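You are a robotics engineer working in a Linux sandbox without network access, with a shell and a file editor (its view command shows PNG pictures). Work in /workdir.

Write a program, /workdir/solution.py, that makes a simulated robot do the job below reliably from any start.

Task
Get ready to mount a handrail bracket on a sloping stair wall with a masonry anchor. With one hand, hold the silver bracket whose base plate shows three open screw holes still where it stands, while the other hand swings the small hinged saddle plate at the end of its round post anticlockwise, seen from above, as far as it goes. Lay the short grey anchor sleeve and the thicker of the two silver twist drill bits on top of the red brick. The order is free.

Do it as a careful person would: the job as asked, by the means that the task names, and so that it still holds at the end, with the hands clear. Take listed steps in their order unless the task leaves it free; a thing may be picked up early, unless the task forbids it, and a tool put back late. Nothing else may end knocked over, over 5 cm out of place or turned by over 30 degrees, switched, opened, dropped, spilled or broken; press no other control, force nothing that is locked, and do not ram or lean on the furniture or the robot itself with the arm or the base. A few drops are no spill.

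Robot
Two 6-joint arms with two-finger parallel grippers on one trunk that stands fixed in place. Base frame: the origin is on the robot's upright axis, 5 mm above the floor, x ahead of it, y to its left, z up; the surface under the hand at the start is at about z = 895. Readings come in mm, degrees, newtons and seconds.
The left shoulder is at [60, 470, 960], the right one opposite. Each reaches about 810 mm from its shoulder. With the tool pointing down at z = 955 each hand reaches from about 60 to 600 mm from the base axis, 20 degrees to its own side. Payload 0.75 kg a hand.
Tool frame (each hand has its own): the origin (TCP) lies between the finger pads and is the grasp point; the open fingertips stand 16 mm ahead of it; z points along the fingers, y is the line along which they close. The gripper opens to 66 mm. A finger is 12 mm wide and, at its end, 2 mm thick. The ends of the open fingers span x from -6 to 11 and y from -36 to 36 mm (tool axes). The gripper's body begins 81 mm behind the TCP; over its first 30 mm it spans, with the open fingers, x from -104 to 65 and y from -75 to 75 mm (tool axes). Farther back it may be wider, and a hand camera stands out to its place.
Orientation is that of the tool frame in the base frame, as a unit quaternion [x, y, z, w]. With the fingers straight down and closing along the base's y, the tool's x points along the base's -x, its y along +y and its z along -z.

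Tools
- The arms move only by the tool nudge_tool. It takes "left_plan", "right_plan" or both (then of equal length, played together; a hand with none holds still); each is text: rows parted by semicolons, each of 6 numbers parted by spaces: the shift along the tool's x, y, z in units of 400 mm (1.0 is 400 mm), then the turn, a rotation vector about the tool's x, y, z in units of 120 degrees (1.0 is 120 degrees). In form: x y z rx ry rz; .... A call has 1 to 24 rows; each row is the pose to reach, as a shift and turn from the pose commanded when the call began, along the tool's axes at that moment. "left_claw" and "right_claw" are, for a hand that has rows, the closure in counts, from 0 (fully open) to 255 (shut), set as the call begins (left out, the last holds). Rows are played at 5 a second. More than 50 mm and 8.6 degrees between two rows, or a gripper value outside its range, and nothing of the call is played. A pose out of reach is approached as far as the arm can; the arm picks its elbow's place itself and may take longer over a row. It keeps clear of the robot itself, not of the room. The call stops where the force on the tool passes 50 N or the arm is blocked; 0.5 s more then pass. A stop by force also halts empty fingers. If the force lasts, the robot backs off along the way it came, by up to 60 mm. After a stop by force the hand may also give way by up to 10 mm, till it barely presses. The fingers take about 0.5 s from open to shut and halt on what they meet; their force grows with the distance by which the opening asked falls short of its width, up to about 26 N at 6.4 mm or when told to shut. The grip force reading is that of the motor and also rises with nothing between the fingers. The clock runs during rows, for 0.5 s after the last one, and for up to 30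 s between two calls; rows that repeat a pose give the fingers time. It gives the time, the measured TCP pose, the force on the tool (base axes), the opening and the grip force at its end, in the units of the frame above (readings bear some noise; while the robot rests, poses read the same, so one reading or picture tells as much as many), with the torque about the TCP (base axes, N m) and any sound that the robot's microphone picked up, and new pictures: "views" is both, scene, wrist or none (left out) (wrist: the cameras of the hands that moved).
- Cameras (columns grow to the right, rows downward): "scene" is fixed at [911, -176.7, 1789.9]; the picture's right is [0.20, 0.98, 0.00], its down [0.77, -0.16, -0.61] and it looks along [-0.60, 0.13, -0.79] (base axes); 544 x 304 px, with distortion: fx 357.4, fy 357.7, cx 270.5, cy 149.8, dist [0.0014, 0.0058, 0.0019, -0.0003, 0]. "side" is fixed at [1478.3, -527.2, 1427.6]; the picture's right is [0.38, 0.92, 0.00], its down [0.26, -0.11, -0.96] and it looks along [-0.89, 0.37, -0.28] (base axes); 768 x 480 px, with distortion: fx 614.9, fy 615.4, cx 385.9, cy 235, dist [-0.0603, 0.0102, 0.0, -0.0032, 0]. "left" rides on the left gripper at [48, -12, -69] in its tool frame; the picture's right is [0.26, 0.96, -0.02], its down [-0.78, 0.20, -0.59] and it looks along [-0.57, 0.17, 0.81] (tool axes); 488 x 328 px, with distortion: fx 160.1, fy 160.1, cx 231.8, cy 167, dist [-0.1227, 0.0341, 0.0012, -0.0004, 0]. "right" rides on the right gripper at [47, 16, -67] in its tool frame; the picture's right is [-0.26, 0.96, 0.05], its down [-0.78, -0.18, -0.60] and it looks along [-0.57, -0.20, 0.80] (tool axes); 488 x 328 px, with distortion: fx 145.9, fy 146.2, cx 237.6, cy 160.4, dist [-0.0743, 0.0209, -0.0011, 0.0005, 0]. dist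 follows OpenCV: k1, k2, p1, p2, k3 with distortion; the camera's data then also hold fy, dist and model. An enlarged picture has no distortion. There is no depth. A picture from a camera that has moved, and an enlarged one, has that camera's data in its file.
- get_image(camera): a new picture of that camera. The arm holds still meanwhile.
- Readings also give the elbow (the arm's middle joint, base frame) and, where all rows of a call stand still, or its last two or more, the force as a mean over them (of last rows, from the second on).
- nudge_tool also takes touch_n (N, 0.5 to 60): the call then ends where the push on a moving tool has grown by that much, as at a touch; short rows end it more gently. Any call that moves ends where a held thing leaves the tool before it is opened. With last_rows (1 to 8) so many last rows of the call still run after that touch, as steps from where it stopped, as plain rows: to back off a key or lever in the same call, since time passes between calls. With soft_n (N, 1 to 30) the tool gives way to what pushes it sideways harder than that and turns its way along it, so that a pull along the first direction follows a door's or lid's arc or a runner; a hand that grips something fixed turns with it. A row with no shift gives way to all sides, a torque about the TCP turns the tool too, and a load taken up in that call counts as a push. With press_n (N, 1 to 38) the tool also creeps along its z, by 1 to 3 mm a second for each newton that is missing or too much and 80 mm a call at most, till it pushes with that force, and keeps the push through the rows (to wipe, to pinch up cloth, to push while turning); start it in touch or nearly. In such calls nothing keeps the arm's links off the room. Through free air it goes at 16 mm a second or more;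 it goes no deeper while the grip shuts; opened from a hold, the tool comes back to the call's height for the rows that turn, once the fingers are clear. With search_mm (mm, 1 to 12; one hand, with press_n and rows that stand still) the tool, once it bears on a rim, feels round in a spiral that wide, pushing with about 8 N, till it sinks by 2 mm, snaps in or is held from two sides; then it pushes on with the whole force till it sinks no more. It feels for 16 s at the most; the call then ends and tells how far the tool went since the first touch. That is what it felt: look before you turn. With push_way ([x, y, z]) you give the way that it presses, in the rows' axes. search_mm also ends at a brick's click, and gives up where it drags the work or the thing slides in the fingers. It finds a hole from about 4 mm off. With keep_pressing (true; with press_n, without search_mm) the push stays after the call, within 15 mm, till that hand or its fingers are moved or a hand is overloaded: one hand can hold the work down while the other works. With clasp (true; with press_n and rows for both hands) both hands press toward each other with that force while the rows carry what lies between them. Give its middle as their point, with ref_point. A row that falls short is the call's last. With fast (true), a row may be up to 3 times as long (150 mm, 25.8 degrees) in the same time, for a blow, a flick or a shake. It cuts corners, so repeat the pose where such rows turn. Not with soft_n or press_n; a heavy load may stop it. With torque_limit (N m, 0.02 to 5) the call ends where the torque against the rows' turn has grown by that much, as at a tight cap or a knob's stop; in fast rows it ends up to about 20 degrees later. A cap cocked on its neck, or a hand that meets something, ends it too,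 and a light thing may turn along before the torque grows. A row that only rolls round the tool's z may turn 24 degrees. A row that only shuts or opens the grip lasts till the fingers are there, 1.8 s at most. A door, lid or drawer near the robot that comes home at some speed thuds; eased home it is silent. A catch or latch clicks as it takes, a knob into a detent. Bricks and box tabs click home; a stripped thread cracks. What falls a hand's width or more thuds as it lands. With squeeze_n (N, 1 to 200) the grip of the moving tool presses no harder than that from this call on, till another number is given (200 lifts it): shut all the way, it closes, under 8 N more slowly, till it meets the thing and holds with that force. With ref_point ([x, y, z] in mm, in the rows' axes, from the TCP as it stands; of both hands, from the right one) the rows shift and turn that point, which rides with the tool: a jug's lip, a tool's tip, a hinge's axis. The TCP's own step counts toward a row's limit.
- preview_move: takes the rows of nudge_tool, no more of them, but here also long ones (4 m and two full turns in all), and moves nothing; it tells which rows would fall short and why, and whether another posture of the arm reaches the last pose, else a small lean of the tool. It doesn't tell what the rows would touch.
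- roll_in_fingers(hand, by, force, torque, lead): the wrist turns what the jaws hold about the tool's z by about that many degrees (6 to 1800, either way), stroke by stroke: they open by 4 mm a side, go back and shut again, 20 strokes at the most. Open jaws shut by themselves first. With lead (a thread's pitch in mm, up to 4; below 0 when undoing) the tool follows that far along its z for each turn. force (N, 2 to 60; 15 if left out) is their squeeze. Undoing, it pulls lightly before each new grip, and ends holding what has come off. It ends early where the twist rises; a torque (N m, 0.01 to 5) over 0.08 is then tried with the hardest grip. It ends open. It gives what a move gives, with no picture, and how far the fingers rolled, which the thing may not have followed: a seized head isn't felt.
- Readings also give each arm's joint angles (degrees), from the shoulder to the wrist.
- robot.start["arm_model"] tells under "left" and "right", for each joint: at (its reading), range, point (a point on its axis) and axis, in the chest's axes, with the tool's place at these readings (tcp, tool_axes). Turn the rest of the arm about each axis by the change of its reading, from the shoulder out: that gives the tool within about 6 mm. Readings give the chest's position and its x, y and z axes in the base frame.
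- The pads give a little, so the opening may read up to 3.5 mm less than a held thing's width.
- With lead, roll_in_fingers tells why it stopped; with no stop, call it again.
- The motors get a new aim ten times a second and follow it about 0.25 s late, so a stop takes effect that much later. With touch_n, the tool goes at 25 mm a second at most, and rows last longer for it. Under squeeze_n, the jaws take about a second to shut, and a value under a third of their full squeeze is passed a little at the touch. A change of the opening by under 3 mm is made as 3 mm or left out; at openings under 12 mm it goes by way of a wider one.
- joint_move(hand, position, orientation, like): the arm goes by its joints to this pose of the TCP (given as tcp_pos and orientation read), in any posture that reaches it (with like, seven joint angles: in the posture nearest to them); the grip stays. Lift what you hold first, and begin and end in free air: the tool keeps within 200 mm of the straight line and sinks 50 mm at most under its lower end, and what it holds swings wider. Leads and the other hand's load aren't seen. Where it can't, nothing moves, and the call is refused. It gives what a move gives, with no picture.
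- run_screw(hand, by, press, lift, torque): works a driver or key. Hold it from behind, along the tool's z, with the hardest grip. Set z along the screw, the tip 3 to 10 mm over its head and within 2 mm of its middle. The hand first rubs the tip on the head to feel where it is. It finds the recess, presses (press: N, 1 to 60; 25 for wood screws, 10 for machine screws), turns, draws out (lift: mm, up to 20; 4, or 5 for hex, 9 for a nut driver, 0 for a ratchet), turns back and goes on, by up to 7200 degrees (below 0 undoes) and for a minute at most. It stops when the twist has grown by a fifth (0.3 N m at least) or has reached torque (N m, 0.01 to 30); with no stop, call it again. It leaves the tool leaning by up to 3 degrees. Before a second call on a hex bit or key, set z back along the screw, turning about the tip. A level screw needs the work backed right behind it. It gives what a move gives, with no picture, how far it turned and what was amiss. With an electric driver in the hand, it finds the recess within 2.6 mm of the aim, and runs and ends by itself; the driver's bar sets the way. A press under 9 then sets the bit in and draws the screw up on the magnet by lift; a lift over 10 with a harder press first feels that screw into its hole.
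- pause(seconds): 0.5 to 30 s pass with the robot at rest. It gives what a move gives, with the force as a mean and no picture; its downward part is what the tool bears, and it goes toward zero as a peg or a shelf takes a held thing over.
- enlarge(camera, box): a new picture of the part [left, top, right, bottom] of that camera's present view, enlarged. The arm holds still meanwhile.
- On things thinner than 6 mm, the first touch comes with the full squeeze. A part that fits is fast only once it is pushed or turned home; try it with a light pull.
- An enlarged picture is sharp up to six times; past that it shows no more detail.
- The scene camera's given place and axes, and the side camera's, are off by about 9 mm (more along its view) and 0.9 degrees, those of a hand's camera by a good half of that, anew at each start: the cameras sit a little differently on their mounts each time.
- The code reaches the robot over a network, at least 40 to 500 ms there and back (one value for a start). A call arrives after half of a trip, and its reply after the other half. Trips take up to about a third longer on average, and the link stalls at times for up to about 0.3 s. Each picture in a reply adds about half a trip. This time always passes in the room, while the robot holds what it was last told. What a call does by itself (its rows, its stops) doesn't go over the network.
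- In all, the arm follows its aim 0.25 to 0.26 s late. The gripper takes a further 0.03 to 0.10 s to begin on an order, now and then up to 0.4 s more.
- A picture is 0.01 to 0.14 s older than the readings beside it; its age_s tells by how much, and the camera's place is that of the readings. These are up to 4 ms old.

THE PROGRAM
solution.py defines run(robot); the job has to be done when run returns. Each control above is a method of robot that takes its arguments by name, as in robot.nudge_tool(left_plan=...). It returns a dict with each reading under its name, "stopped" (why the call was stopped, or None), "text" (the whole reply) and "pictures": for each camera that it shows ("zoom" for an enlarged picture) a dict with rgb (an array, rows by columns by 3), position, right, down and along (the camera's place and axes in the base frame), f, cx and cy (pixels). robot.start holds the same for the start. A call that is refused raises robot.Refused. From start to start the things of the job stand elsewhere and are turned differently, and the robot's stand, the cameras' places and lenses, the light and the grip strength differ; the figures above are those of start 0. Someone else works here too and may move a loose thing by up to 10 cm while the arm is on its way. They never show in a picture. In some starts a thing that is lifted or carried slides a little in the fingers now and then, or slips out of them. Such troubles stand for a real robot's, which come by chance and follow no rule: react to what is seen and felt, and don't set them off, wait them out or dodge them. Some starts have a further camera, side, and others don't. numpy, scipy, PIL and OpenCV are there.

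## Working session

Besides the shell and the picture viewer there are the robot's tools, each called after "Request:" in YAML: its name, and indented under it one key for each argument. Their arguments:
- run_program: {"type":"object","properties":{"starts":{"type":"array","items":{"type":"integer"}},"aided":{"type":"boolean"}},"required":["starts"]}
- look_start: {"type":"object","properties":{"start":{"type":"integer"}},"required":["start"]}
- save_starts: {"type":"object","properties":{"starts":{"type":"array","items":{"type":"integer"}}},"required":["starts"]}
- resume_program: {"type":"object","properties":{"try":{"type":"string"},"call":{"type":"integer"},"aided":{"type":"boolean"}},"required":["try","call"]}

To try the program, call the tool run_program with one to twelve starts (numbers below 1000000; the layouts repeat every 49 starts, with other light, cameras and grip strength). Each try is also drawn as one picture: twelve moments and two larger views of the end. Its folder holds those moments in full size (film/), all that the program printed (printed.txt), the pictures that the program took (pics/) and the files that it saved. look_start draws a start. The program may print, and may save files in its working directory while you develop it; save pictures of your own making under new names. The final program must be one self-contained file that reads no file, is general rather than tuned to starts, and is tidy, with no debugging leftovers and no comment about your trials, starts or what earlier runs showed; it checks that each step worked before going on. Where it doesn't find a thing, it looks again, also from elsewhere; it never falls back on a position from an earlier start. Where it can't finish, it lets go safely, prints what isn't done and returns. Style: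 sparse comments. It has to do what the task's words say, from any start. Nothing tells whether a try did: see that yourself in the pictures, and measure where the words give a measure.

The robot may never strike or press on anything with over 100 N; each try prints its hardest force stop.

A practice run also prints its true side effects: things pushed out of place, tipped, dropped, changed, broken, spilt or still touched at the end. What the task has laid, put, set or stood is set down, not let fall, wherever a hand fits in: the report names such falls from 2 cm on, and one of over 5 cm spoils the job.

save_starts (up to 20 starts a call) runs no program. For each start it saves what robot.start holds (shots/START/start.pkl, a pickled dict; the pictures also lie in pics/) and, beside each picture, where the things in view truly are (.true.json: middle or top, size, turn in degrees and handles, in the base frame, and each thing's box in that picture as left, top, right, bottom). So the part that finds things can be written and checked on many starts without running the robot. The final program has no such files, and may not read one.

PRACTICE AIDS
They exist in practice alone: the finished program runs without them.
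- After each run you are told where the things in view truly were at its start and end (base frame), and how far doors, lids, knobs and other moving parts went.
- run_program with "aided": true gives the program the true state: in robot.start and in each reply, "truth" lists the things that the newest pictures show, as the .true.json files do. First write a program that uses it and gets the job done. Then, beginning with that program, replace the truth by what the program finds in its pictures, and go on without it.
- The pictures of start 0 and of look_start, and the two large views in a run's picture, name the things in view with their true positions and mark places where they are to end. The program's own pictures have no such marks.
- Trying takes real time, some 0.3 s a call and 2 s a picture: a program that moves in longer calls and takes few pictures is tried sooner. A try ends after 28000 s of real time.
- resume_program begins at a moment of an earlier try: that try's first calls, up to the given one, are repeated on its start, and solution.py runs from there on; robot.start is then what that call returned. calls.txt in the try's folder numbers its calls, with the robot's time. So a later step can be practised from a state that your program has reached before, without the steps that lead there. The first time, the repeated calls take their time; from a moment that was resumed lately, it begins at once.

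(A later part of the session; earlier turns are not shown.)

Request:
run_program:
  starts: [24,18,32,2]
  aided: true

```text
start 24: the program ran to its end; ended at 354 s after 239 calls; force stops 0; side effects: none; picture: runs/009_start24/film.png
truly, at the start (base frame, mm): bare handrail bracket middle [367.0, 56.0, 930.0], turned -117.0 degrees; bracket saddle middle [426.0, 26.0, 959.0], turned to -0.0 degrees (shut -40.0, open 40.0); lead anchor middle [480.0, 177.0, 898.0], turned -113.0 degrees; brick middle [615.0, 165.0, 926.0], turned -84.0 degrees; thick masonry bit middle [510.0, 152.0, 897.0], turned -29.0 degrees; pointed pan-head screw middle [472.0, 222.0, 897.0], turned 29.0 degrees; machine screw middle [560.0, -26.0, 897.0], turned 68.0 degrees; machine screw middle [566.0, -2.0, 897.0], turned 86.0 degrees; concrete screw middle [566.0, -129.0, 898.0], turned -67.0 degrees; concrete screw middle [568.0, -138.0, 898.0], turned -63.0 degrees; concrete screw middle [567.0, -147.0, 898.0], turned -59.0 degrees; thin masonry bit middle [577.0, -249.0, 896.0], turned -59.0 degrees; drill chuck middle [561.0, -380.0, 1103.0], turned to 0.0 degrees (shut 0.0, open 150.0); drill mode collar middle [546.0, -410.0, 1103.0], turned to 45.0 degrees (shut 0.0, open 90.0); bracket cover plate middle [676.0, -115.0, 897.0], turned 10.0 degrees
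truly, at the end (base frame, mm): bare handrail bracket middle [367.0, 45.0, 930.0], turned -111.0 degrees; bracket saddle middle [429.0, 25.0, 959.0], turned to 40.0 degrees (shut -40.0, open 40.0); lead anchor middle [590.0, 222.0, 963.0], turned -54.0 degrees; brick middle [612.0, 168.0, 926.0], turned -84.0 degrees; thick masonry bit middle [613.0, 160.0, 962.0], turned 145.0 degrees; drill speed slider middle [516.0, -467.0, 1136.0], slid to 0.0 (shut 0.0, open 12.0); drill mode collar middle [546.0, -410.0, 1103.0], turned to 45.0 degrees (shut 0.0, open 90.0); hammer drill middle [520.0, -461.0, 1034.0], turned 153.0 degrees; drill chuck middle [561.0, -380.0, 1103.0], turned to 0.0 degrees (shut 0.0, open 150.0); drill trigger middle [535.0, -431.0, 1056.0], slid to -0.0 (shut 0.0, open 8.0); pointed pan-head screw middle [472.0, 222.0, 897.0], turned 29.0 degrees; battery pack middle [530.0, -441.0, 918.0], turned 153.0 degrees; pack release button middle [557.0, -389.0, 913.0], turned to -0.0 degrees (shut 0.0, open 12.0)
truly, parts that move: bracket saddle turns from -40 (shut) to 40 (open) degrees: -0 at the start, -0 to 40 on the way, 40 at the end; drill chuck turns from 0 (shut) to 150 (open) degrees: 0 at the start, 0 to 0 on the way, 0 at the end; drill mode collar turns from 0 (shut) to 90 (open) degrees: 45 at the start, 45 to 45 on the way, 45 at the end; drill speed slider slides from 0 (shut) to 12 (open) mm: 0 at the start, 0 to 0 on the way, 0 at the end; drill trigger slides from 0 (shut) to 8 (open) mm: -0 at the start, -0 to -0 on the way, -0 at the end; pack release button turns from 0 (shut) to 12 (open) degrees: -0 at the start, -0 to -0 on the way, -0 at the end

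start 18: the program ran to its end; ended at 269 s after 185 calls; force stops 0; side effects: none; picture: runs/009_start18/film.png
truly, at the start (base frame, mm): bare handrail bracket middle [375.0, -18.0, 927.0], turned 137.0 degrees; bracket saddle middle [330.0, -67.0, 956.0], turned to 0.0 degrees (shut -40.0, open 40.0); lead anchor middle [479.0, 61.0, 895.0], turned -113.0 degrees; brick middle [636.0, 46.0, 923.0], turned 97.0 degrees; thick masonry bit middle [509.0, 36.0, 894.0], turned -29.0 degrees; pointed pan-head screw middle [471.0, 107.0, 895.0], turned 28.0 degrees; machine screw middle [556.0, -143.0, 894.0], turned 67.0 degrees; machine screw middle [563.0, -119.0, 894.0], turned 86.0 degrees; concrete screw middle [561.0, -246.0, 895.0], turned -68.0 degrees; concrete screw middle [562.0, -254.0, 895.0], turned -64.0 degrees; concrete screw middle [561.0, -264.0, 895.0], turned -60.0 degrees
truly, at the end (base frame, mm): bare handrail bracket middle [375.0, -25.0, 927.0], turned 130.0 degrees; bracket saddle middle [328.0, -70.0, 956.0], turned to 39.3 degrees (shut -40.0, open 40.0); lead anchor middle [479.0, 61.0, 895.0], turned -113.0 degrees; brick middle [624.0, 55.0, 923.0], turned 99.0 degrees; thick masonry bit middle [633.0, 70.0, 959.0], turned 148.0 degrees; drill chuck middle [530.0, -502.0, 1100.0], turned to 0.0 degrees (shut 0.0, open 150.0); drill mode collar middle [518.0, -532.0, 1100.0], turned to 45.0 degrees (shut 0.0, open 90.0); drill speed slider middle [492.0, -592.0, 1133.0], slid to 0.0 (shut 0.0, open 12.0); drill direction switch middle [501.0, -571.0, 1071.0], slid to -0.0 (shut -5.0, open 5.0); drill trigger middle [508.0, -554.0, 1053.0], slid to -0.0 (shut 0.0, open 8.0); blow-out pump middle [359.0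, 506.0, 911.0], turned -175.0 degrees; hammer drill middle [495.0, -585.0, 1031.0], turned 157.0 degrees; concrete screw middle [561.0, -264.0, 895.0], turned -60.0 degrees; pointed pan-head screw middle [471.0, 107.0, 895.0], turned 28.0 degrees; pack release button middle [527.0, -510.0, 910.0], turned to -0.0 degrees (shut 0.0, open 12.0); concrete screw middle [562.0, -254.0, 895.0], turned -64.0 degrees
truly, parts that move: bracket saddle turns from -40 (shut) to 40 (open) degrees: 0 at the start, 0 to 40 on the way, 39.3 at the end; drill chuck turns from 0 (shut) to 150 (open) degrees: 0 at the start, 0 to 0 on the way, 0 at the end; drill mode collar turns from 0 (shut) to 90 (open) degrees: 45 at the start, 45 to 45 on the way, 45 at the end; drill trigger slides from 0 (shut) to 8 (open) mm: -0 at the start, -0 to -0 on the way, -0 at the end; pack release button turns from 0 (shut) to 12 (open) degrees: -0 at the start, -0 to -0 on the way, -0 at the end; drill speed slider slides from 0 (shut) to 12 (open) mm: 0 at the start, 0 to 0 on the way, 0 at the end; drill direction switch slides from -5 (shut) to 5 (open) mm: -0 at the start, -0 to -0 on the way, -0 at the end

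start 32: the program ran to its end; ended at 231 s after 174 calls; force stops 0; side effects: none; picture: runs/009_start32/film.png
truly, at the start (base frame, mm): bare handrail bracket middle [362.0, -103.0, 941.0], turned 132.0 degrees; bracket saddle middle [312.0, -148.0, 970.0], turned to 0.0 degrees (shut -40.0, open 40.0); lead anchor middle [461.0, -68.0, 909.0], turned -122.0 degrees; brick middle [603.0, -124.0, 937.0], turned 79.0 degrees; thick masonry bit middle [487.0, -97.0, 908.0], turned -38.0 degrees; blow-out pump middle [407.0, 389.0, 925.0], turned 177.0 degrees; pump plunger middle [419.0, 607.0, 925.0], slid to -0.0 (shut 0.0, open 90.0); hole brush middle [519.0, 404.0, 913.0], turned 178.0 degrees; machine screw middle [508.0, -281.0, 908.0], turned 59.0 degrees; machine screw middle [518.0, -258.0, 908.0], turned 77.0 degrees; left wall bracket saddle middle [469.0, 744.0, 1256.0], turned to 0.0 degrees (shut -40.0, open 40.0); pointed pan-head screw middle [461.0, -22.0, 909.0], turned 20.0 degrees; concrete screw middle [498.0, -383.0, 909.0], turned -76.0 degrees; mounted handrail bracket middle [471.0, 773.0, 1190.0], turned -5.0 degrees; concrete screw middle [498.0, -392.0, 909.0], turned -72.0 degrees; concrete screw middle [496.0, -402.0, 909.0], turned -68.0 degrees
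truly, at the end (base frame, mm): bare handrail bracket middle [362.0, -101.0, 941.0], turned 129.0 degrees; bracket saddle middle [313.0, -145.0, 970.0], turned to 40.0 degrees (shut -40.0, open 40.0); lead anchor middle [461.0, -68.0, 909.0], turned -122.0 degrees; brick middle [603.0, -124.0, 937.0], turned 79.0 degrees; thick masonry bit middle [487.0, -97.0, 908.0], turned -38.0 degrees; blow-out pump middle [407.0, 389.0, 925.0], turned 177.0 degrees; concrete screw middle [498.0, -383.0, 909.0], turned -76.0 degrees; concrete screw middle [498.0, -392.0, 909.0], turned -72.0 degrees; drill speed slider middle [395.0, -692.0, 1148.0], slid to 0.0 (shut 0.0, open 12.0); concrete screw middle [496.0, -402.0, 909.0], turned -68.0 degrees; machine screw middle [508.0, -281.0, 908.0], turned 59.0 degrees; machine screw middle [518.0, -258.0, 908.0], turned 77.0 degrees; hammer drill middle [402.0, -695.0, 1045.0], turned 70.0 degrees; hole brush middle [519.0, 404.0, 913.0], turned 178.0 degrees; thin masonry bit middle [490.0, -504.0, 907.0], turned -68.0 degrees; drill direction switch middle [416.0, -700.0, 1085.0], slid to -0.0 (shut -5.0, open 5.0)
truly, parts that move: bracket saddle turns from -40 (shut) to 40 (open) degrees: 0 at the start, 0 to 40 on the way, 40 at the end; pump plunger slides from 0 (shut) to 90 (open) mm: -0 at the start, -0 to -0 on the way, -0 at the end; left wall bracket saddle turns from -40 (shut) to 40 (open) degrees: 0 at the start, 0 to 0 on the way, 0 at the end; drill speed slider slides from 0 (shut) to 12 (open) mm: 0 at the start, 0 to 0 on the way, 0 at the end; drill direction switch slides from -5 (shut) to 5 (open) mm: -0 at the start, -0 to -0 on the way, -0 at the end; drill trigger slides from 0 (shut) to 8 (open) mm: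 -0 at the start, -0 to -0 on the way, -0 at the end

start 2: the program ran to its end; ended at 298 s after 221 calls; force stops 0; side effects: none; picture: runs/009_start2/film.png
truly, at the start (base frame, mm): bare handrail bracket middle [299.0, 107.0, 939.0], turned 160.0 degrees; bracket saddle middle [277.0, 45.0, 968.0], turned to -0.0 degrees (shut -40.0, open 40.0); lead anchor middle [467.0, 244.0, 907.0], turned -118.0 degrees; brick middle [615.0, 229.0, 935.0], turned 91.0 degrees; thick masonry bit middle [495.0, 217.0, 906.0], turned -34.0 degrees; drill speed slider middle [449.0, -406.0, 1145.0], slid to 0.0 (shut 0.0, open 12.0); hammer drill middle [454.0, -400.0, 1043.0], turned 146.0 degrees; drill direction switch middle [462.0, -387.0, 1083.0], slid to -0.0 (shut -5.0, open 5.0); drill trigger middle [472.0, -372.0, 1065.0], slid to -0.0 (shut 0.0, open 8.0); drill mode collar middle [485.0, -352.0, 1112.0], turned to 45.0 degrees (shut 0.0, open 90.0); drill chuck middle [504.0, -324.0, 1112.0], turned to 0.0 degrees (shut 0.0, open 150.0); safety goggles middle [397.0, -601.0, 936.0], turned 104.0 degrees; pointed pan-head screw middle [463.0, 290.0, 907.0], turned 24.0 degrees; battery pack middle [466.0, -381.0, 927.0], turned 146.0 degrees; pack release button middle [499.0, -332.0, 922.0], turned to -0.0 degrees (shut 0.0, open 12.0); covered handrail bracket middle [632.0, -580.0, 939.0], turned -161.0 degrees
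truly, at the end (base frame, mm): bare handrail bracket middle [301.0, 105.0, 939.0], turned 159.0 degrees; bracket saddle middle [278.0, 43.0, 968.0], turned to -0.0 degrees (shut -40.0, open 40.0); lead anchor middle [467.0, 244.0, 907.0], turned -118.0 degrees; brick middle [615.0, 229.0, 935.0], turned 91.0 degrees; thick masonry bit middle [618.0, 286.0, 971.0], turned -160.0 degrees; drill speed slider middle [449.0, -406.0, 1145.0], slid to 0.0 (shut 0.0, open 12.0); hammer drill middle [454.0, -400.0, 1043.0], turned 146.0 degrees; drill direction switch middle [462.0, -387.0, 1083.0], slid to -0.0 (shut -5.0, open 5.0); drill mode collar middle [485.0, -352.0, 1112.0], turned to 45.0 degrees (shut 0.0, open 90.0); drill trigger middle [472.0, -372.0, 1065.0], slid to -0.0 (shut 0.0, open 8.0); drill chuck middle [504.0, -324.0, 1112.0], turned to 0.0 degrees (shut 0.0, open 150.0); battery pack middle [466.0, -381.0, 927.0], turned 146.0 degrees; pointed pan-head screw middle [463.0, 290.0, 907.0], turned 24.0 degrees; pack release button middle [499.0, -332.0, 922.0], turned to -0.0 degrees (shut 0.0, open 12.0); safety goggles middle [397.0, -601.0, 936.0], turned 104.0 degrees; thin masonry bit middle [525.0, -189.0, 905.0], turned -65.0 degrees
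truly, parts that move: bracket saddle turns from -40 (shut) to 40 (open) degrees: -0 at the start, -0 to -0 on the way, -0 at the end; drill speed slider slides from 0 (shut) to 12 (open) mm: 0 at the start, 0 to 0 on the way, 0 at the end; drill direction switch slides from -5 (shut) to 5 (open) mm: -0 at the start, -0 to -0 on the way, -0 at the end; drill trigger slides from 0 (shut) to 8 (open) mm: -0 at the start, -0 to -0 on the way, -0 at the end; drill mode collar turns from 0 (shut) to 90 (open) degrees: 45 at the start, 45 to 45 on the way, 45 at the end; drill chuck turns from 0 (shut) to 150 (open) degrees: 0 at the start, 0 to 0 on the way, 0 at the end; pack release button turns from 0 (shut) to 12 (open) degrees: -0 at the start, -0 to -0 on the way, -0 at the end
```

```bash
cd /workdir && ls && wc -l p*.py dev.py && ls runs runs/009*
```

```text
an1.py
an2.py
build.sh
core.py
dev.py
dev_truth.py
fing.py
jt.py
kin.py
lg.py
mont.py
mv.py
p1_geo.py
p2_see.py
p3_arm.py
p4_plan.py
p5_job.py
pics
runs
shape.pkl
shape.py
shots
solution.py
start0
t1.py
t2.py
t3.py
t4.py
t5.py
t6.py
tl.py
v
  183 p1_geo.py
  446 p2_see.py
  278 p3_arm.py
  141 p4_plan.py
  216 p5_job.py
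   91 dev.py
 1355 total
runs:
003_start1
003_start8
004_start0
005_start1
005_start16
005_start5
006_start2
007_start0
008_start1
008_start24
008_start5
009_start18
009_start2
009_start24
009_start32

runs/009_start18:
calls.txt
dev.txt
film
film.png
log.pkl
pics
printed.txt
solution.py

runs/009_start2:
calls.txt
dev.txt
film
film.png
log.pkl
pics
printed.txt
solution.py

runs/009_start24:
calls.txt
dev.txt
film
film.png
log.pkl
pics
printed.txt
solution.py

runs/009_start32:
calls.txt
dev.txt
film
film.png
log.pkl
pics
printed.txt
solution.py
```

```bash
cd /workdir && cat p1_geo.py p2_see.py
```

```text
"""Swing the handrail bracket's saddle to its stop, then lay the anchor sleeve and the thick bit on the brick.

Lengths are in mm, angles in degrees. Things are found by fitting their outlines to the edges in a picture.
"""
from contextlib import suppress
from copy import copy
from dataclasses import dataclass, replace
from functools import lru_cache
from itertools import chain, product

import cv2
import numpy as np
from scipy.spatial import ConvexHull
from scipy.spatial.transform import Rotation

X, Y, Z = np.eye(3)


class Trouble(Exception):
    pass


class Hopeless(Trouble):
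    pass


# Geometry

def turn(vector):
    return Rotation.from_rotvec(vector, degrees=True).as_matrix()


def turn_of(matrix):
    return Rotation.from_matrix(matrix).as_rotvec(degrees=True)


def about_z(angle):
    c, s = np.cos(np.radians(angle)), np.sin(np.radians(angle))
    return np.array([[c, -s, 0], [s, c, 0], [0, 0, 1]])


def about_y(angle):
    c, s = np.cos(np.radians(angle)), np.sin(np.radians(angle))
    return np.array([[c, 0, s], [0, 1, 0], [-s, 0, c]])


def heading(v):
    return np.degrees(np.arctan2(v[1], v[0]))


def size(v):
    return float(np.linalg.norm(v))


def unit(v):
    return v / np.maximum(np.linalg.norm(v, axis=-1, keepdims=True), 1e-9)


class Pose:
    def __init__(self, place=(0, 0, 0), axes=np.eye(3)):
        self.place, self.axes = np.array(place, float), axes

    @staticmethod
    def putting(point, place, axes):
        """The pose with these axes that has its own point at place."""
        return Pose(place - axes @ point, axes)

    def __call__(self, points):
        return np.asarray(points) @ self.axes.T + self.place

    def __matmul__(self, other):
        return Pose(self(other.place), self.axes @ other.axes)

    def local(self, points):
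        return (points - self.place) @ self.axes

    def inverse(self):
        return Pose(-self.place @ self.axes, self.axes.T)

    def moved(self, shift):
        return Pose(self.place + shift, self.axes)

    def swung(self, angle):
        return Pose(self.place, about_z(angle) @ self.axes)

    def level(self):
        return Pose(self.place, about_z(heading(self.axes[:, 0])))


class Solid:
    """The convex hull of some corners."""

    def __init__(self, corners):
        self.corners = np.array(corners, float)
        hull = ConvexHull(self.corners)
        self.planes = np.unique(hull.equations.round(5), axis=0)
        blends = np.array([b for b in product(range(5), repeat=3) if sum(b) == 4]) / 4
        self.skin = np.unique((blends @ self.corners[hull.simplices]).reshape(-1, 3).round(1), axis=0)

    def heights(self, points):
        return points @ self.planes[:, :3].T + self.planes[:, 3]

    def gap(self, points):
        return self.heights(points).max(-1).min()

    def hides(self, points, eye, margin=0.0):
        start = self.heights(points) - margin
        rise = self.heights(eye) - margin - start
        crossing = -start / np.where(rise == 0, 1e-9, rise)
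        entry = np.where(rise < 0, crossing, 0).max(-1)
        leave = np.where(rise >= 0, crossing, 1).min(-1)
        return np.maximum(entry, 0) < np.minimum(leave, 1)


def box(xs, ys, zs):
    return Solid(list(product(xs, ys, zs)))


def line(a, b, count):
    a, b = np.array(a, float), np.array(b, float)
    return a + np.outer((np.arange(count) + 0.5) / count, b - a), np.tile(unit(b - a), (count, 1))


def arc(centre, first, second, angles):
    c, s = np.cos(np.radians(angles))[:, None], np.sin(np.radians(angles))[:, None]
    return centre + c * first + s * second, unit(c * second - s * first)


def join(curves):
    """Points, tangents and part names of (name, curve) pairs."""
    return (np.vstack([c[0] for _, c in curves]), np.vstack([c[1] for _, c in curves]),
            np.concatenate([[name] * len(c[0]) for name, c in curves]))


def cylinder_outline(centre, length, radius, eye, count):
    """The outline of a cylinder that lies along x."""
    across = (eye - centre) * [0, 1, 1]
    front = unit(across)
    flank = np.cross(front, X)
    ahead = min(radius / max(size(across), 1e-6), 0.9)
    curves = []
    for s in (-1, 1):
        rim = centre + radius * (ahead * front + s * np.sqrt(1 - ahead ** 2) * flank)
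        curves.append(('side', line(rim - (length / 2 - 1) * X, rim + (length / 2 - 1) * X, count)))
    for s in (-1, 1):
        facing = s * (eye - centre)[0] > length / 2
        bulge = -front if facing else front
        curves.append(('end', arc(centre + s * length / 2 * X, 0.9 * radius * bulge, 0.9 * radius * flank,
                                  np.linspace(-45, 45, 4))))
    return curves


# The hand, in its tool frame

FULL_OPENING = 66.0
TIP = np.array([3.2, 0, 16])
LENS = np.array([49, 0, -67])
DOWN = np.diag([1.0, -1, -1])
HAND_BODY = [box((-38, 38), (-76, 76), (-118, -81)), box((-45, 45), (-45, 45), (-235, -118)),
             box((-112, -38), (-30, 30), (-155, -81)), box((30, 68), (-32, 32), (-105, -55))]


@lru_cache(maxsize=None)
def fingers(opening):
    sections = [(16, (-1.8, 8.2), (0, 1.2)), (-36, (-20, 19), (4.5, 24)), (-81, (-20, 19), (4.5, 24))]
    return [Solid([(x, s * (opening / 2 + y), z) for z, xs, ys in sections for x in xs for y in ys])
            for s in (-1, 1)]


def hand_solids(opening):
    return fingers(round(opening)) + HAND_BODY


def skin_of(solids):
    return np.vstack([solid.skin for solid in solids])


def clearance(pose, solids, other_pose, others):
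    theirs = pose.local(other_pose(skin_of(others)))
    ours = other_pose.local(pose(skin_of(solids)))
    return min([solid.gap(theirs) for solid in solids] + [other.gap(ours) for other in others])


# Pictures

class View:
    def __init__(self, picture, shift=0.0, blockers=(), cast=1):
        self.rgb = (picture['rgb'] / cast).astype(np.float32)
        self.eye = np.array(picture['position']) + shift
        self.axes = np.column_stack([picture['right'], picture['down'], picture['along']])
        self.focal = picture['f']
        self.centre = np.array([picture['cx'], picture['cy']])
        self.bend = picture.get('dist', [0, 0])[:2]
        self.shape = np.array(self.rgb.shape[1::-1])
        self.blockers = list(blockers)
        grey = self.rgb.mean(2)
        white = np.maximum(np.median(self.rgb[grey >= np.percentile(grey, 75)], axis=0), 40)
        self.cast = white / white.mean()
        self.paint(grey * 200 / white.mean())

    def paint(self, grey):
        self.grey = blurred(grey.astype(np.float32), 0.8)
        self.slope = np.dstack([cv2.Sobel(self.grey, -1, 1, 0), cv2.Sobel(self.grey, -1, 0, 1)]) / 8
        self.fields = {}

    def repainted(self, grey):
        other = copy(self)
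        other.paint(grey)
        return other

    def project(self, points):
        local = (points - self.eye) @ self.axes
        flat = local[..., :2] / np.maximum(local[..., 2:], 1.0)
        if any(self.bend):
            r2 = np.minimum((flat ** 2).sum(-1, keepdims=True), 4)
            flat = flat * (1 + self.bend[0] * r2 + self.bend[1] * r2 ** 2)
        return flat * self.focal + self.centre

    def on_level(self, pixels, height):
        rays = np.dstack([(pixels - self.centre) / self.focal, np.ones(pixels.shape[:2])]) @ self.axes.T
        return self.eye + rays * (height - self.eye[2]) / np.minimum(rays[..., 2:], -0.01)

    def scale(self, point):
        return self.focal / max((point - self.eye) @ self.axes[:, 2], 30)

    def normals(self, points, tangents):
        along = unit(self.project(points + 0.1 * tangents) - self.project(points))
        return along[:, ::-1] * [-1, 1]

    def shows(self, points):
        pixels = self.project(points)
        shown = ((pixels > 1) & (pixels < self.shape - 2)).all(-1)
        for pose, solids, margin in self.blockers:
            local, eye = pose.local(points), pose.local(self.eye)
            for solid in solids:
                shown &= ~solid.hides(local, eye, margin)
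        return shown

    def field(self, blur):
        """Edge directions as doubled angles, of length near 1 where an edge is clear."""
        step = max(round(3 * np.log2(blur)), -1)
        if step not in self.fields:
            blur = 2 ** (step / 3)
            gx, gy = cv2.split(self.slope)
            a, b, energy = (blurred(m, blur) for m in (gx * gx - gy * gy, 2 * gx * gy, gx * gx + gy * gy))
            self.fields[step] = np.dstack([a, b]) / (energy + 9 / max(blur, 1) ** 0.5)[..., None]
        return self.fields[step]

    def agreement(self, points, tangents, shifts, blur):
        """How well an edge runs along each outline point, for each shift of the outline: -1 to 1."""
        nx, ny = self.normals(points, tangents).T
        seen = sample(self.field(blur * self.scale(points.mean(0))), self.project(points + shifts[:, None]))
        return seen[..., 0] * (nx * nx - ny * ny) + seen[..., 1] * 2 * nx * ny

    def snap(self, points, tangents, reach):
        """The nearest strong edge across each outline point: pixels, normals and weights."""
        reach = max(reach * self.scale(points.mean(0)), 2)
        pixels, normals = self.project(points), self.normals(points, tangents)
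        steps = np.linspace(-reach, reach, 41)
        slope = sample(self.slope, pixels[:, None] + normals[:, None] * steps[:, None])
        across = np.abs((slope * normals[:, None]).sum(-1))
        strength = np.maximum(3 * across - 2 * np.linalg.norm(slope, axis=-1), 0)
        peaks = np.zeros_like(strength)
        peaks[:, 1:-1] = strength[:, 1:-1] * (across[:, 1:-1] >= np.maximum(across[:, 2:], across[:, :-2]))
        best = (np.sqrt(peaks) * np.exp(-0.6 * (steps / reach) ** 2)).argmax(1)
        weights = np.clip(peaks[np.arange(len(best)), best] / 4 - 0.25, 0, 1)
        return pixels + normals * steps[best, None], normals, weights


def sample(image, pixels):
    pixels = np.clip(pixels, -10, 10000).astype(np.float32)
    parts = np.array_split(pixels, len(pixels) // 30000 + 1)
    return np.concatenate([cv2.remap(image, part, None, cv2.INTER_LINEAR) for part in parts])


def blurred(image, radius):
    return cv2.GaussianBlur(image, (0, 0), radius)


def ramp(value, none, full):
    return np.clip((value - none) / (full - none), 0, 1)


@dataclass
class Sighting:
    pose: Pose
    angle: float = 0.0
    score: float = 0.0


def best(sightings):
    return max(sightings, key=lambda sighting: sighting.score)


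class Shape:
    """A thing whose outline can be found in a view. Its origin is on the surface under its middle."""
    name = ''
    middle = np.zeros(3)
    radius = 0.0
    solids = ()
    bulky = True
    symmetry = 360
    grain = 3.0
    detail = 1.0
    tries = 4
    least_score = 0.5

    def outline(self, eye, angle):
        raise NotImplementedError

    def bent(self, points, parts, angle):
        return points

    def hinged(self, view, sighting):
        return sighting

    def likeness(self, view, sighting, agreement, parts):
        return agreement.mean()

    def shown_outline(self, view, sighting):
        points, tangents, parts = self.outline(sighting.pose.local(view.eye), sighting.angle)
        shown = view.shows(sighting.pose(points))
        return points[shown], tangents[shown], parts[shown], shown.mean()

    def proposals(self, view, guess, reach, swing, rises):
        cells = int(np.ceil(reach * 5 / size(guess.pose.place - view.eye)))
        half = reach / cells
        ticks = np.linspace(-half, half, int(2 * half / self.grain) + 2)
        shifts = np.array(list(product(ticks, ticks, rises)))
        swing = min(swing, self.symmetry / 2)
        yaws = np.linspace(-swing, swing, 2 * int(np.radians(swing) * self.radius / self.grain / 1.6 + 0.5) + 1)
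        found = []
        centres = (2 * np.arange(cells) + 1) * half - reach
        for dx, dy in product(centres, centres):
            centre = guess.pose.moved([dx, dy, 0])
            likely = shifts[self.likely(view, centre(self.middle) + shifts)]
            found += [self.best_shifted(view, replace(guess, pose=centre.swung(yaw)), likely) for yaw in yaws if len(likely)]
        kept = []
        ends = np.array([X, -X]) * self.radius
        for one in sorted(found, key=lambda s: -s.score):
            if all(size(one.pose(ends) - other.pose(ends)) > 4 * self.grain for other in kept):
                kept.append(one)
            if len(kept) == self.tries * min(cells, 3):
                break
        return kept

    def likely(self, view, middles):
        pixels = view.project(middles)
        return ((pixels > -50) & (pixels < view.shape + 50)).all(1)

    def best_shifted(self, view, sighting, shifts):
        scores = self.rough_scores(view, sighting, shifts)
        return replace(sighting, pose=sighting.pose.moved(shifts[scores.argmax()]), score=scores.max())

    def rough_scores(self, view, sighting, shifts):
        pose = sighting.pose
        points, tangents, _ = self.outline(pose.local(view.eye), sighting.angle)
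        return view.agreement(pose(points[::2]), tangents[::2] @ pose.axes.T, shifts, 0.45 * self.grain).mean(1)

    def refine(self, view, sighting, prior, spread):
        """Gauss-Newton fit of pose and angle; spread tells how far each may be from the prior."""
        for reach in np.array([2, 1.3, 0.8, 0.5, 0.4]) * self.grain:
            points, tangents, parts, _ = self.shown_outline(view, sighting)
            if len(points) < 16:
                return replace(sighting, score=0.0)
            pose = sighting.pose
            scale = view.scale(pose(self.middle))
            pixels, normals, weights = view.snap(pose(points), tangents @ pose.axes.T, reach)
            noise = (0.3 * scale + 0.4) * np.sqrt(len(points) / 30)
            offset = np.r_[pose(self.middle) - prior.pose(self.middle), turn_of(pose.axes @ prior.pose.axes.T),
                           sighting.angle - prior.angle]

            def changed(x):
                return Pose.putting(self.middle, pose(self.middle) + x[:3], turn(x[3:6]) @ pose.axes)

            def misses(x):
                return ((view.project(changed(x)(self.bent(points, parts, x[6]))) - pixels) * normals).sum(1)

            x = np.zeros(7)
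            miss = misses(x)
            slopes = np.column_stack([misses(d) - miss for d in 0.1 * np.eye(7)]) / 0.1
            firm = 1 / np.square(spread)
            for _ in range(6):
                trust = weights / (1 + ((miss + slopes @ x) / max(0.3 * reach * scale, 0.7)) ** 2) / noise ** 2
                x = -np.linalg.solve((slopes.T * trust) @ slopes + np.diag(firm), slopes.T @ (trust * miss) + firm * offset)
            sighting = Sighting(changed(x), sighting.angle + x[6])
        return self.judged(view, sighting)

    def judged(self, view, sighting):
        points, tangents, parts, share = self.shown_outline(view, sighting)
        if len(points) < 16:
            return replace(sighting, score=0.0)
        pose = sighting.pose
        agreement = view.agreement(pose(points), tangents @ pose.axes.T, np.zeros((1, 3)), 0.15 * self.grain)[0]
        return replace(sighting, score=self.likeness(view, sighting, agreement, parts) * min(1, share / 0.5))

    def find(self, view, guess, reach, swing, height):
        """The best sighting within reach and swing of the guess, given the doubt in its height."""
        def fit(start):
            prior = replace(start, pose=start.pose.moved((guess.pose.place - start.pose.place) * Z))
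            return self.refine(view, start, prior, np.array([200, 200, height, 3, 3, 400, 30]))

        rises = height * np.arange(-2, 3) if height > 5 else (0,)
        seen = best([replace(guess, score=0.0)] + [fit(fit(one)) for one in self.proposals(view, guess, reach, swing, rises)])
        nudges = np.vstack([view.axes.T, -view.axes.T]) * self.grain
        seen = best([seen] + [fit(replace(seen, pose=seen.pose.moved(nudge))) for nudge in nudges])
        return best([seen, fit(self.hinged(view, seen))])


class Fingertips(Shape):
    name = 'fingertips'
    middle = TIP
    radius = 45
    grain = 1.2

    def outline(self, eye, angle):
        curves = []
        for s in (-1, 1):
            edges = [((7.2, 0, 16), (-0.8, 0, 16), 8), ((-2.15, 0.09, 15), (-9.5, 2, -6), 14),
                     ((8.4, 1.45, 15), (11.8, 8.95, -2), 14)]
            for a, b, count in edges:
                a, b = ((np.array(p) + Y * FULL_OPENING / 2) * [1, s, 1] for p in (a, b))
                curves.append(('finger', line(a, b, count)))
        return join(curves)

    def lens_error(self, view, tool):
        """How far the hand's camera is from its stated place, in tool axes, or None."""
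        across, along = np.arange(-14, 14.1, 1.0), np.arange(-30, 30.1, 2.0)
        shifts = np.array(list(product(across, across, along))) @ view.axes.T
        guess = self.best_shifted(view, Sighting(tool), shifts)
        seen = self.refine(view, guess, guess, np.array([50, 50, 50, 0.01, 0.01, 0.01, 1]))
        return -tool.local(seen.pose.place) if seen.score > self.least_score else None


class Bracket(Shape):
    """x runs along the post to the saddle; the angle is the saddle's, anticlockwise."""
    name = 'bracket'
    middle = np.array([10.0, 0, 40])
    radius = 70
    pivot = np.array([61.0, 0, 66])
    stop = 40.0
    post = Solid([(x, 8 * np.cos(a), 66 + 8 * np.sin(a)) for x in (-18, 55) for a in np.arange(12) * np.pi / 6])
    upright = box((-17, 6), (-6, 6), (6, 60))
    plate = box((-55, 20.3), (-23.6, 23.6), (0, 6.4))
    hinge = box((55, 65), (-5, 5), (60, 72))
    solids = [post, upright, plate, box((55, 78), (-17, 17), (51, 81))]

    def saddle(self, angle):
        return Pose(self.pivot, about_z(angle))

    def bent(self, points, parts, angle):
        return np.where((parts == 'saddle')[:, None], self.saddle(angle)(points - self.pivot), points)

    def hinged(self, view, sighting):
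        return best([self.judged(view, replace(sighting, angle=angle)) for angle in np.linspace(-self.stop, self.stop, 17)])

    def outline(self, eye, angle):
        curves = cylinder_outline(np.array([18.5, 0, 66]), 73, 8, eye, 20)
        for s in (-1, 1):
            z = 6.4 * (s * eye[1] < 23.6)
            curves.append(('plate', line((-50, s * 23.6, z), (15.3, s * 23.6, z), 16)))
        for x, far in ((-55, eye[0] > -55), (20.3, eye[0] < 20.3)):
            curves.append(('plate', line((x, -18.6, 6.4 * far), (x, 18.6, 6.4 * far), 12)))
        for x, y in ((7.7, 16.2), (7.7, -16.2), (-43.3, 0)):
            curves.append(('hole', arc(np.array([x, y, 6.4]), 6.1 * X, 6.1 * Y, np.arange(0, 360, 36))))
        saddle = self.saddle(angle)
        for s in (-1, 1):
            for points, tangents in (line((9.5, -12.5, s * 14.8), (9.5, 12.5, s * 14.8), 12),
                                     arc(np.array([24, s * 13.3, 0]), -20.7 * X, 20.7 * Z, np.linspace(-40, 40, 8))):
                curves.append(('saddle', (saddle(points), tangents @ saddle.axes.T)))
        points, tangents, parts = join(curves)
        lifted = points + 3 * unit(eye - points)
        hidden = np.any([solid.hides(lifted, eye, -0.7) for solid in (self.post, self.upright, self.hinge)], axis=0)
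        ray = saddle.local(lifted[:, None] + unit(eye - points)[:, None] * np.arange(0, 130, 1.5)[:, None])
        on_sheet = np.abs(np.hypot(ray[..., 0] - 24, ray[..., 2]) - 20.7) < 1
        hidden |= (on_sheet & (np.abs(ray[..., 1]) < 12.5) & (ray[..., 0] < 9)).any(1)
        return points[~hidden], tangents[~hidden], parts[~hidden]

    def likeness(self, view, sighting, agreement, parts):
        holes = agreement[parts == 'hole']
        covered = len(holes) >= 10 and holes.mean() < 0.25
        return agreement.mean() * (0.5 if covered else 1)


class Brick(Shape):
    name = 'brick'
    height = 65.0
    middle = np.array([0, 0, 40.0])
    radius = 125
    solids = [box((-107, 107), (-51, 51), (0, height))]
    symmetry = 180
    grain = 6.0
    detail = 0.5

    def outline(self, eye, angle):
        half = np.array([106.5, 50, self.height / 2])
        centre = half * Z
        curves = []
        for k, a, b in product(range(3), (-1, 1), (-1, 1)):
            along, first, second = np.roll(np.eye(3), -k, 0) * [[1], [a], [b]]
            facing = [(eye - centre - n * half) @ n > 0 for n in (first, second)]
            if facing[0] != facing[1]:
                middle, reach = centre + (first + second) * half, along * (half - 4)
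                curves.append(('edge', line(middle - reach, middle + reach, int(half[k] / 3.5))))
        return join(curves)

    @staticmethod
    def redness(view):
        """The view with brick red turned white and all else black."""
        r, g, b = cv2.split(blurred(view.rgb, 1))
        return view.repainted(200 * ramp((r - np.maximum(g, b)) / (r + 15), 0.14, 0.28))

    def likely(self, view, middles):
        return (sample(view.grey, view.project(middles[:, None]))[:, 0] > 100) | ~view.shows(middles)

    def rough_scores(self, view, sighting, shifts):
        points = sighting.pose(self.outline(sighting.pose.local(view.eye), 0)[0][::2])
        inner = points + 0.15 * (points.mean(0) - points)
        filled = sample(view.grey, view.project(inner + shifts[:, None])).mean(1) / 200
        return super().rough_scores(view, sighting, shifts) + 0.5 * filled

    def likeness(self, view, sighting, agreement, parts):
        top = sighting.pose(list(product(np.linspace(-95, 95, 12), np.linspace(-40, 40, 6), [self.height])))
        top = top[view.shows(top)]
        if len(top) < 10:
            return 0.0
        return agreement.mean() * min(1, sample(view.grey, view.project(top)[None]).mean() / 170)

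    def find(self, view, *args, **options):
        return super().find(self.redness(view), *args, **options)


class Rod(Shape):
    """A round grey metal thing that lies along x. It is told from its shadow by its fine streaks of light."""
    bulky = False
    symmetry = 180
    grain = 2.0
    detail = 2.8
    least_score = 0.42

    def __init__(self, name, length, width):
        self.name, self.width = name, width
        self.middle, self.radius = Z * width / 2, length / 2
        self.solids = [box((-length / 2, length / 2), (-width / 2, width / 2), (0, width))]

    def sheen(self, view, place):
        """The view painted 1 where it is finely streaked, -1 where it is plain and 0 where the surface is hidden."""
        detail = blurred(np.abs(view.grey - blurred(view.grey, 1.0)), 0.7)
        disc = cv2.getStructuringElement(cv2.MORPH_ELLIPSE, (int(3.5 * view.scale(place)) | 1,) * 2)
        detail = cv2.morphologyEx(detail, cv2.MORPH_CLOSE, disc)
        detail = np.maximum(detail - 1.2 * np.median(detail), 0) ** 2
        grid = np.dstack(np.meshgrid(*(np.linspace(1.6, n - 2.6, n // 3) for n in view.shape)))
        shown = cv2.resize(view.shows(view.on_level(grid, place[2])).astype(np.float32), view.shape)
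        return view.repainted((detail - 2.5) / (detail + 2.5) * shown)

    def probes(self, view, pose, along, across):
        """A grid of points over the rod as it is seen, with its outline at 1 along and across."""
        middle, axis = pose(self.middle), pose.axes[:, 0]
        fringe = 1.2 / view.scale(middle)
        cosines = np.abs(unit(view.eye - middle - np.outer(along, self.radius * axis)) @ axis).clip(0, 0.9)
        halves = self.radius + (self.width / 2 * cosines + fringe) / np.sqrt(1 - cosines ** 2)
        flank = unit(np.cross(view.eye - middle, axis)) * (self.width / 2 + fringe)
        return middle + (along * halves)[:, None, None] * axis + np.outer(across, flank)

    def rough_scores(self, view, sighting, shifts):
        body = self.probes(view, sighting.pose, np.linspace(-0.9, 0.9, 8), [-1.5, -1.15, -0.7, 0, 0.7, 1.15, 1.5])
        ends = self.probes(view, sighting.pose, self.past_ends([-4.5, -1.5, 1.5, 4.5]), [0])
        body, ends = (sample(view.grey, view.project(points.reshape(-1, 3) + shifts[:, None])) for points in (body, ends))
        ends = ends.reshape(-1, 2, 4) @ [0.25, 0.25, -0.25, -0.25]
        return body @ np.tile([-1, -1, 1.2, 1.6, 1.2, -1, -1], 8) / 90 + 0.15 * (ends.min(1) + ends.mean(1))

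    def past_ends(self, distances):
        return np.outer([-1, 1], 1 + np.array(distances) / self.radius).ravel()

    def likely(self, view, middles):
        return sample(view.grey, view.project(middles[:, None]))[:, 0] > -0.1

    def refined(self, view, sighting, height):
        level = sighting.pose.place[2]
        for step in (1.2, 0.8, 0.5, 0.3):
            shifts = step * np.array(list(product(range(-2, 3), range(-2, 3), [0]))) @ sighting.pose.axes.T
            ray = (view.eye - sighting.pose(self.middle)) * 0.04 * step
            poses = [sighting.pose.swung(np.degrees(k * step / self.radius)).moved(n * ray)
                     for k, n in product((-1, 0, 1), (-1, 0, 1))]
            sighting = max((self.best_shifted(view, Sighting(pose), shifts) for pose in poses),
                           key=lambda s: s.score - 0.01 * ((s.pose.place[2] - level) / height) ** 2)
        return sighting

    def traits(self, view, sheen, pose):
        def seen(image, along, across):
            return sample(image, view.project(self.probes(view, pose, along, across)))

        along = np.linspace(-0.92, 0.92, 24)
        along = along[view.shows(self.probes(view, pose, along, [-0.7, 0.7])).all(1)]
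        if len(along) < 8:
            return None
        core = self.probes(view, pose, along, [-0.5, 0, 0.5]).reshape(-1, 3)
        beyond = self.past_ends([3, 5, 7])
        colour = seen(view.rgb, along, [-0.4, 0, 0.4]).mean((0, 1))
        ground = np.median(seen(view.rgb, along, [-2, 2]), axis=0) + 10
        tips = seen(view.rgb, self.past_ends([6]), [0])[:, 0][view.shows(self.probes(view, pose, self.past_ends([6]), [0])[:, 0])] + 10
        around = np.log(np.vstack([ground, tips]))
        return dict(
            share=len(along) / 24,
            filled=np.percentile(seen(sheen.grey, along, [-0.5, 0, 0.5]).max(1), 15),
            width=np.percentile((seen(sheen.grey, along, np.linspace(-2, 2, 60)) > 0.3).mean(1), 40) * 2,
            runs_on=seen(sheen.grey, beyond, [-0.3, 0.3]).reshape(2, -1).mean(1).max(),
            lengthwise=view.agreement(core, pose.axes[:, 0], np.zeros((1, 3)), 1.0).mean(),
            tint=np.ptp(colour) / colour.mean(), light=colour.mean() / ground.mean(1).max(),
            hue=np.ptp(around - around.mean(1, keepdims=True), axis=0).max(), even=np.ptp(around.mean(1)))

    def candidates(self, view, guess, reach, swing, height):
        sheen = self.sheen(view, guess.pose(self.middle))
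        fits = [self.refined(sheen, one, height) for one in self.proposals(sheen, guess, reach, swing, (0,))]
        return [(one, self.traits(view, sheen, one.pose)) for one in fits]

    def verdict(self, t):
        return t and (ramp(t['filled'], -0.8, 0) * ramp(t['width'], 0.62, 0.78) * ramp(t['runs_on'], 0.6, 0.05) * ramp(t['lengthwise'], 0.1, 0.35)
                * ramp(t['tint'], 0.4, 0.2) * ramp(t['hue'], 0.4, 0.2)) or 0

    def find(self, view, guess, reach, swing, height):
        return best([replace(one, score=one.score * self.verdict(t)) for one, t in self.candidates(view, guess, reach, swing, height)]
                    + [replace(guess, score=0.0)])


FINGERTIPS, BRACKET, BRICK = Fingertips(), Bracket(), Brick()
SLEEVE, BIT = Rod('anchor sleeve', 37, 9.3), Rod('thick drill bit', 102, 8)
```

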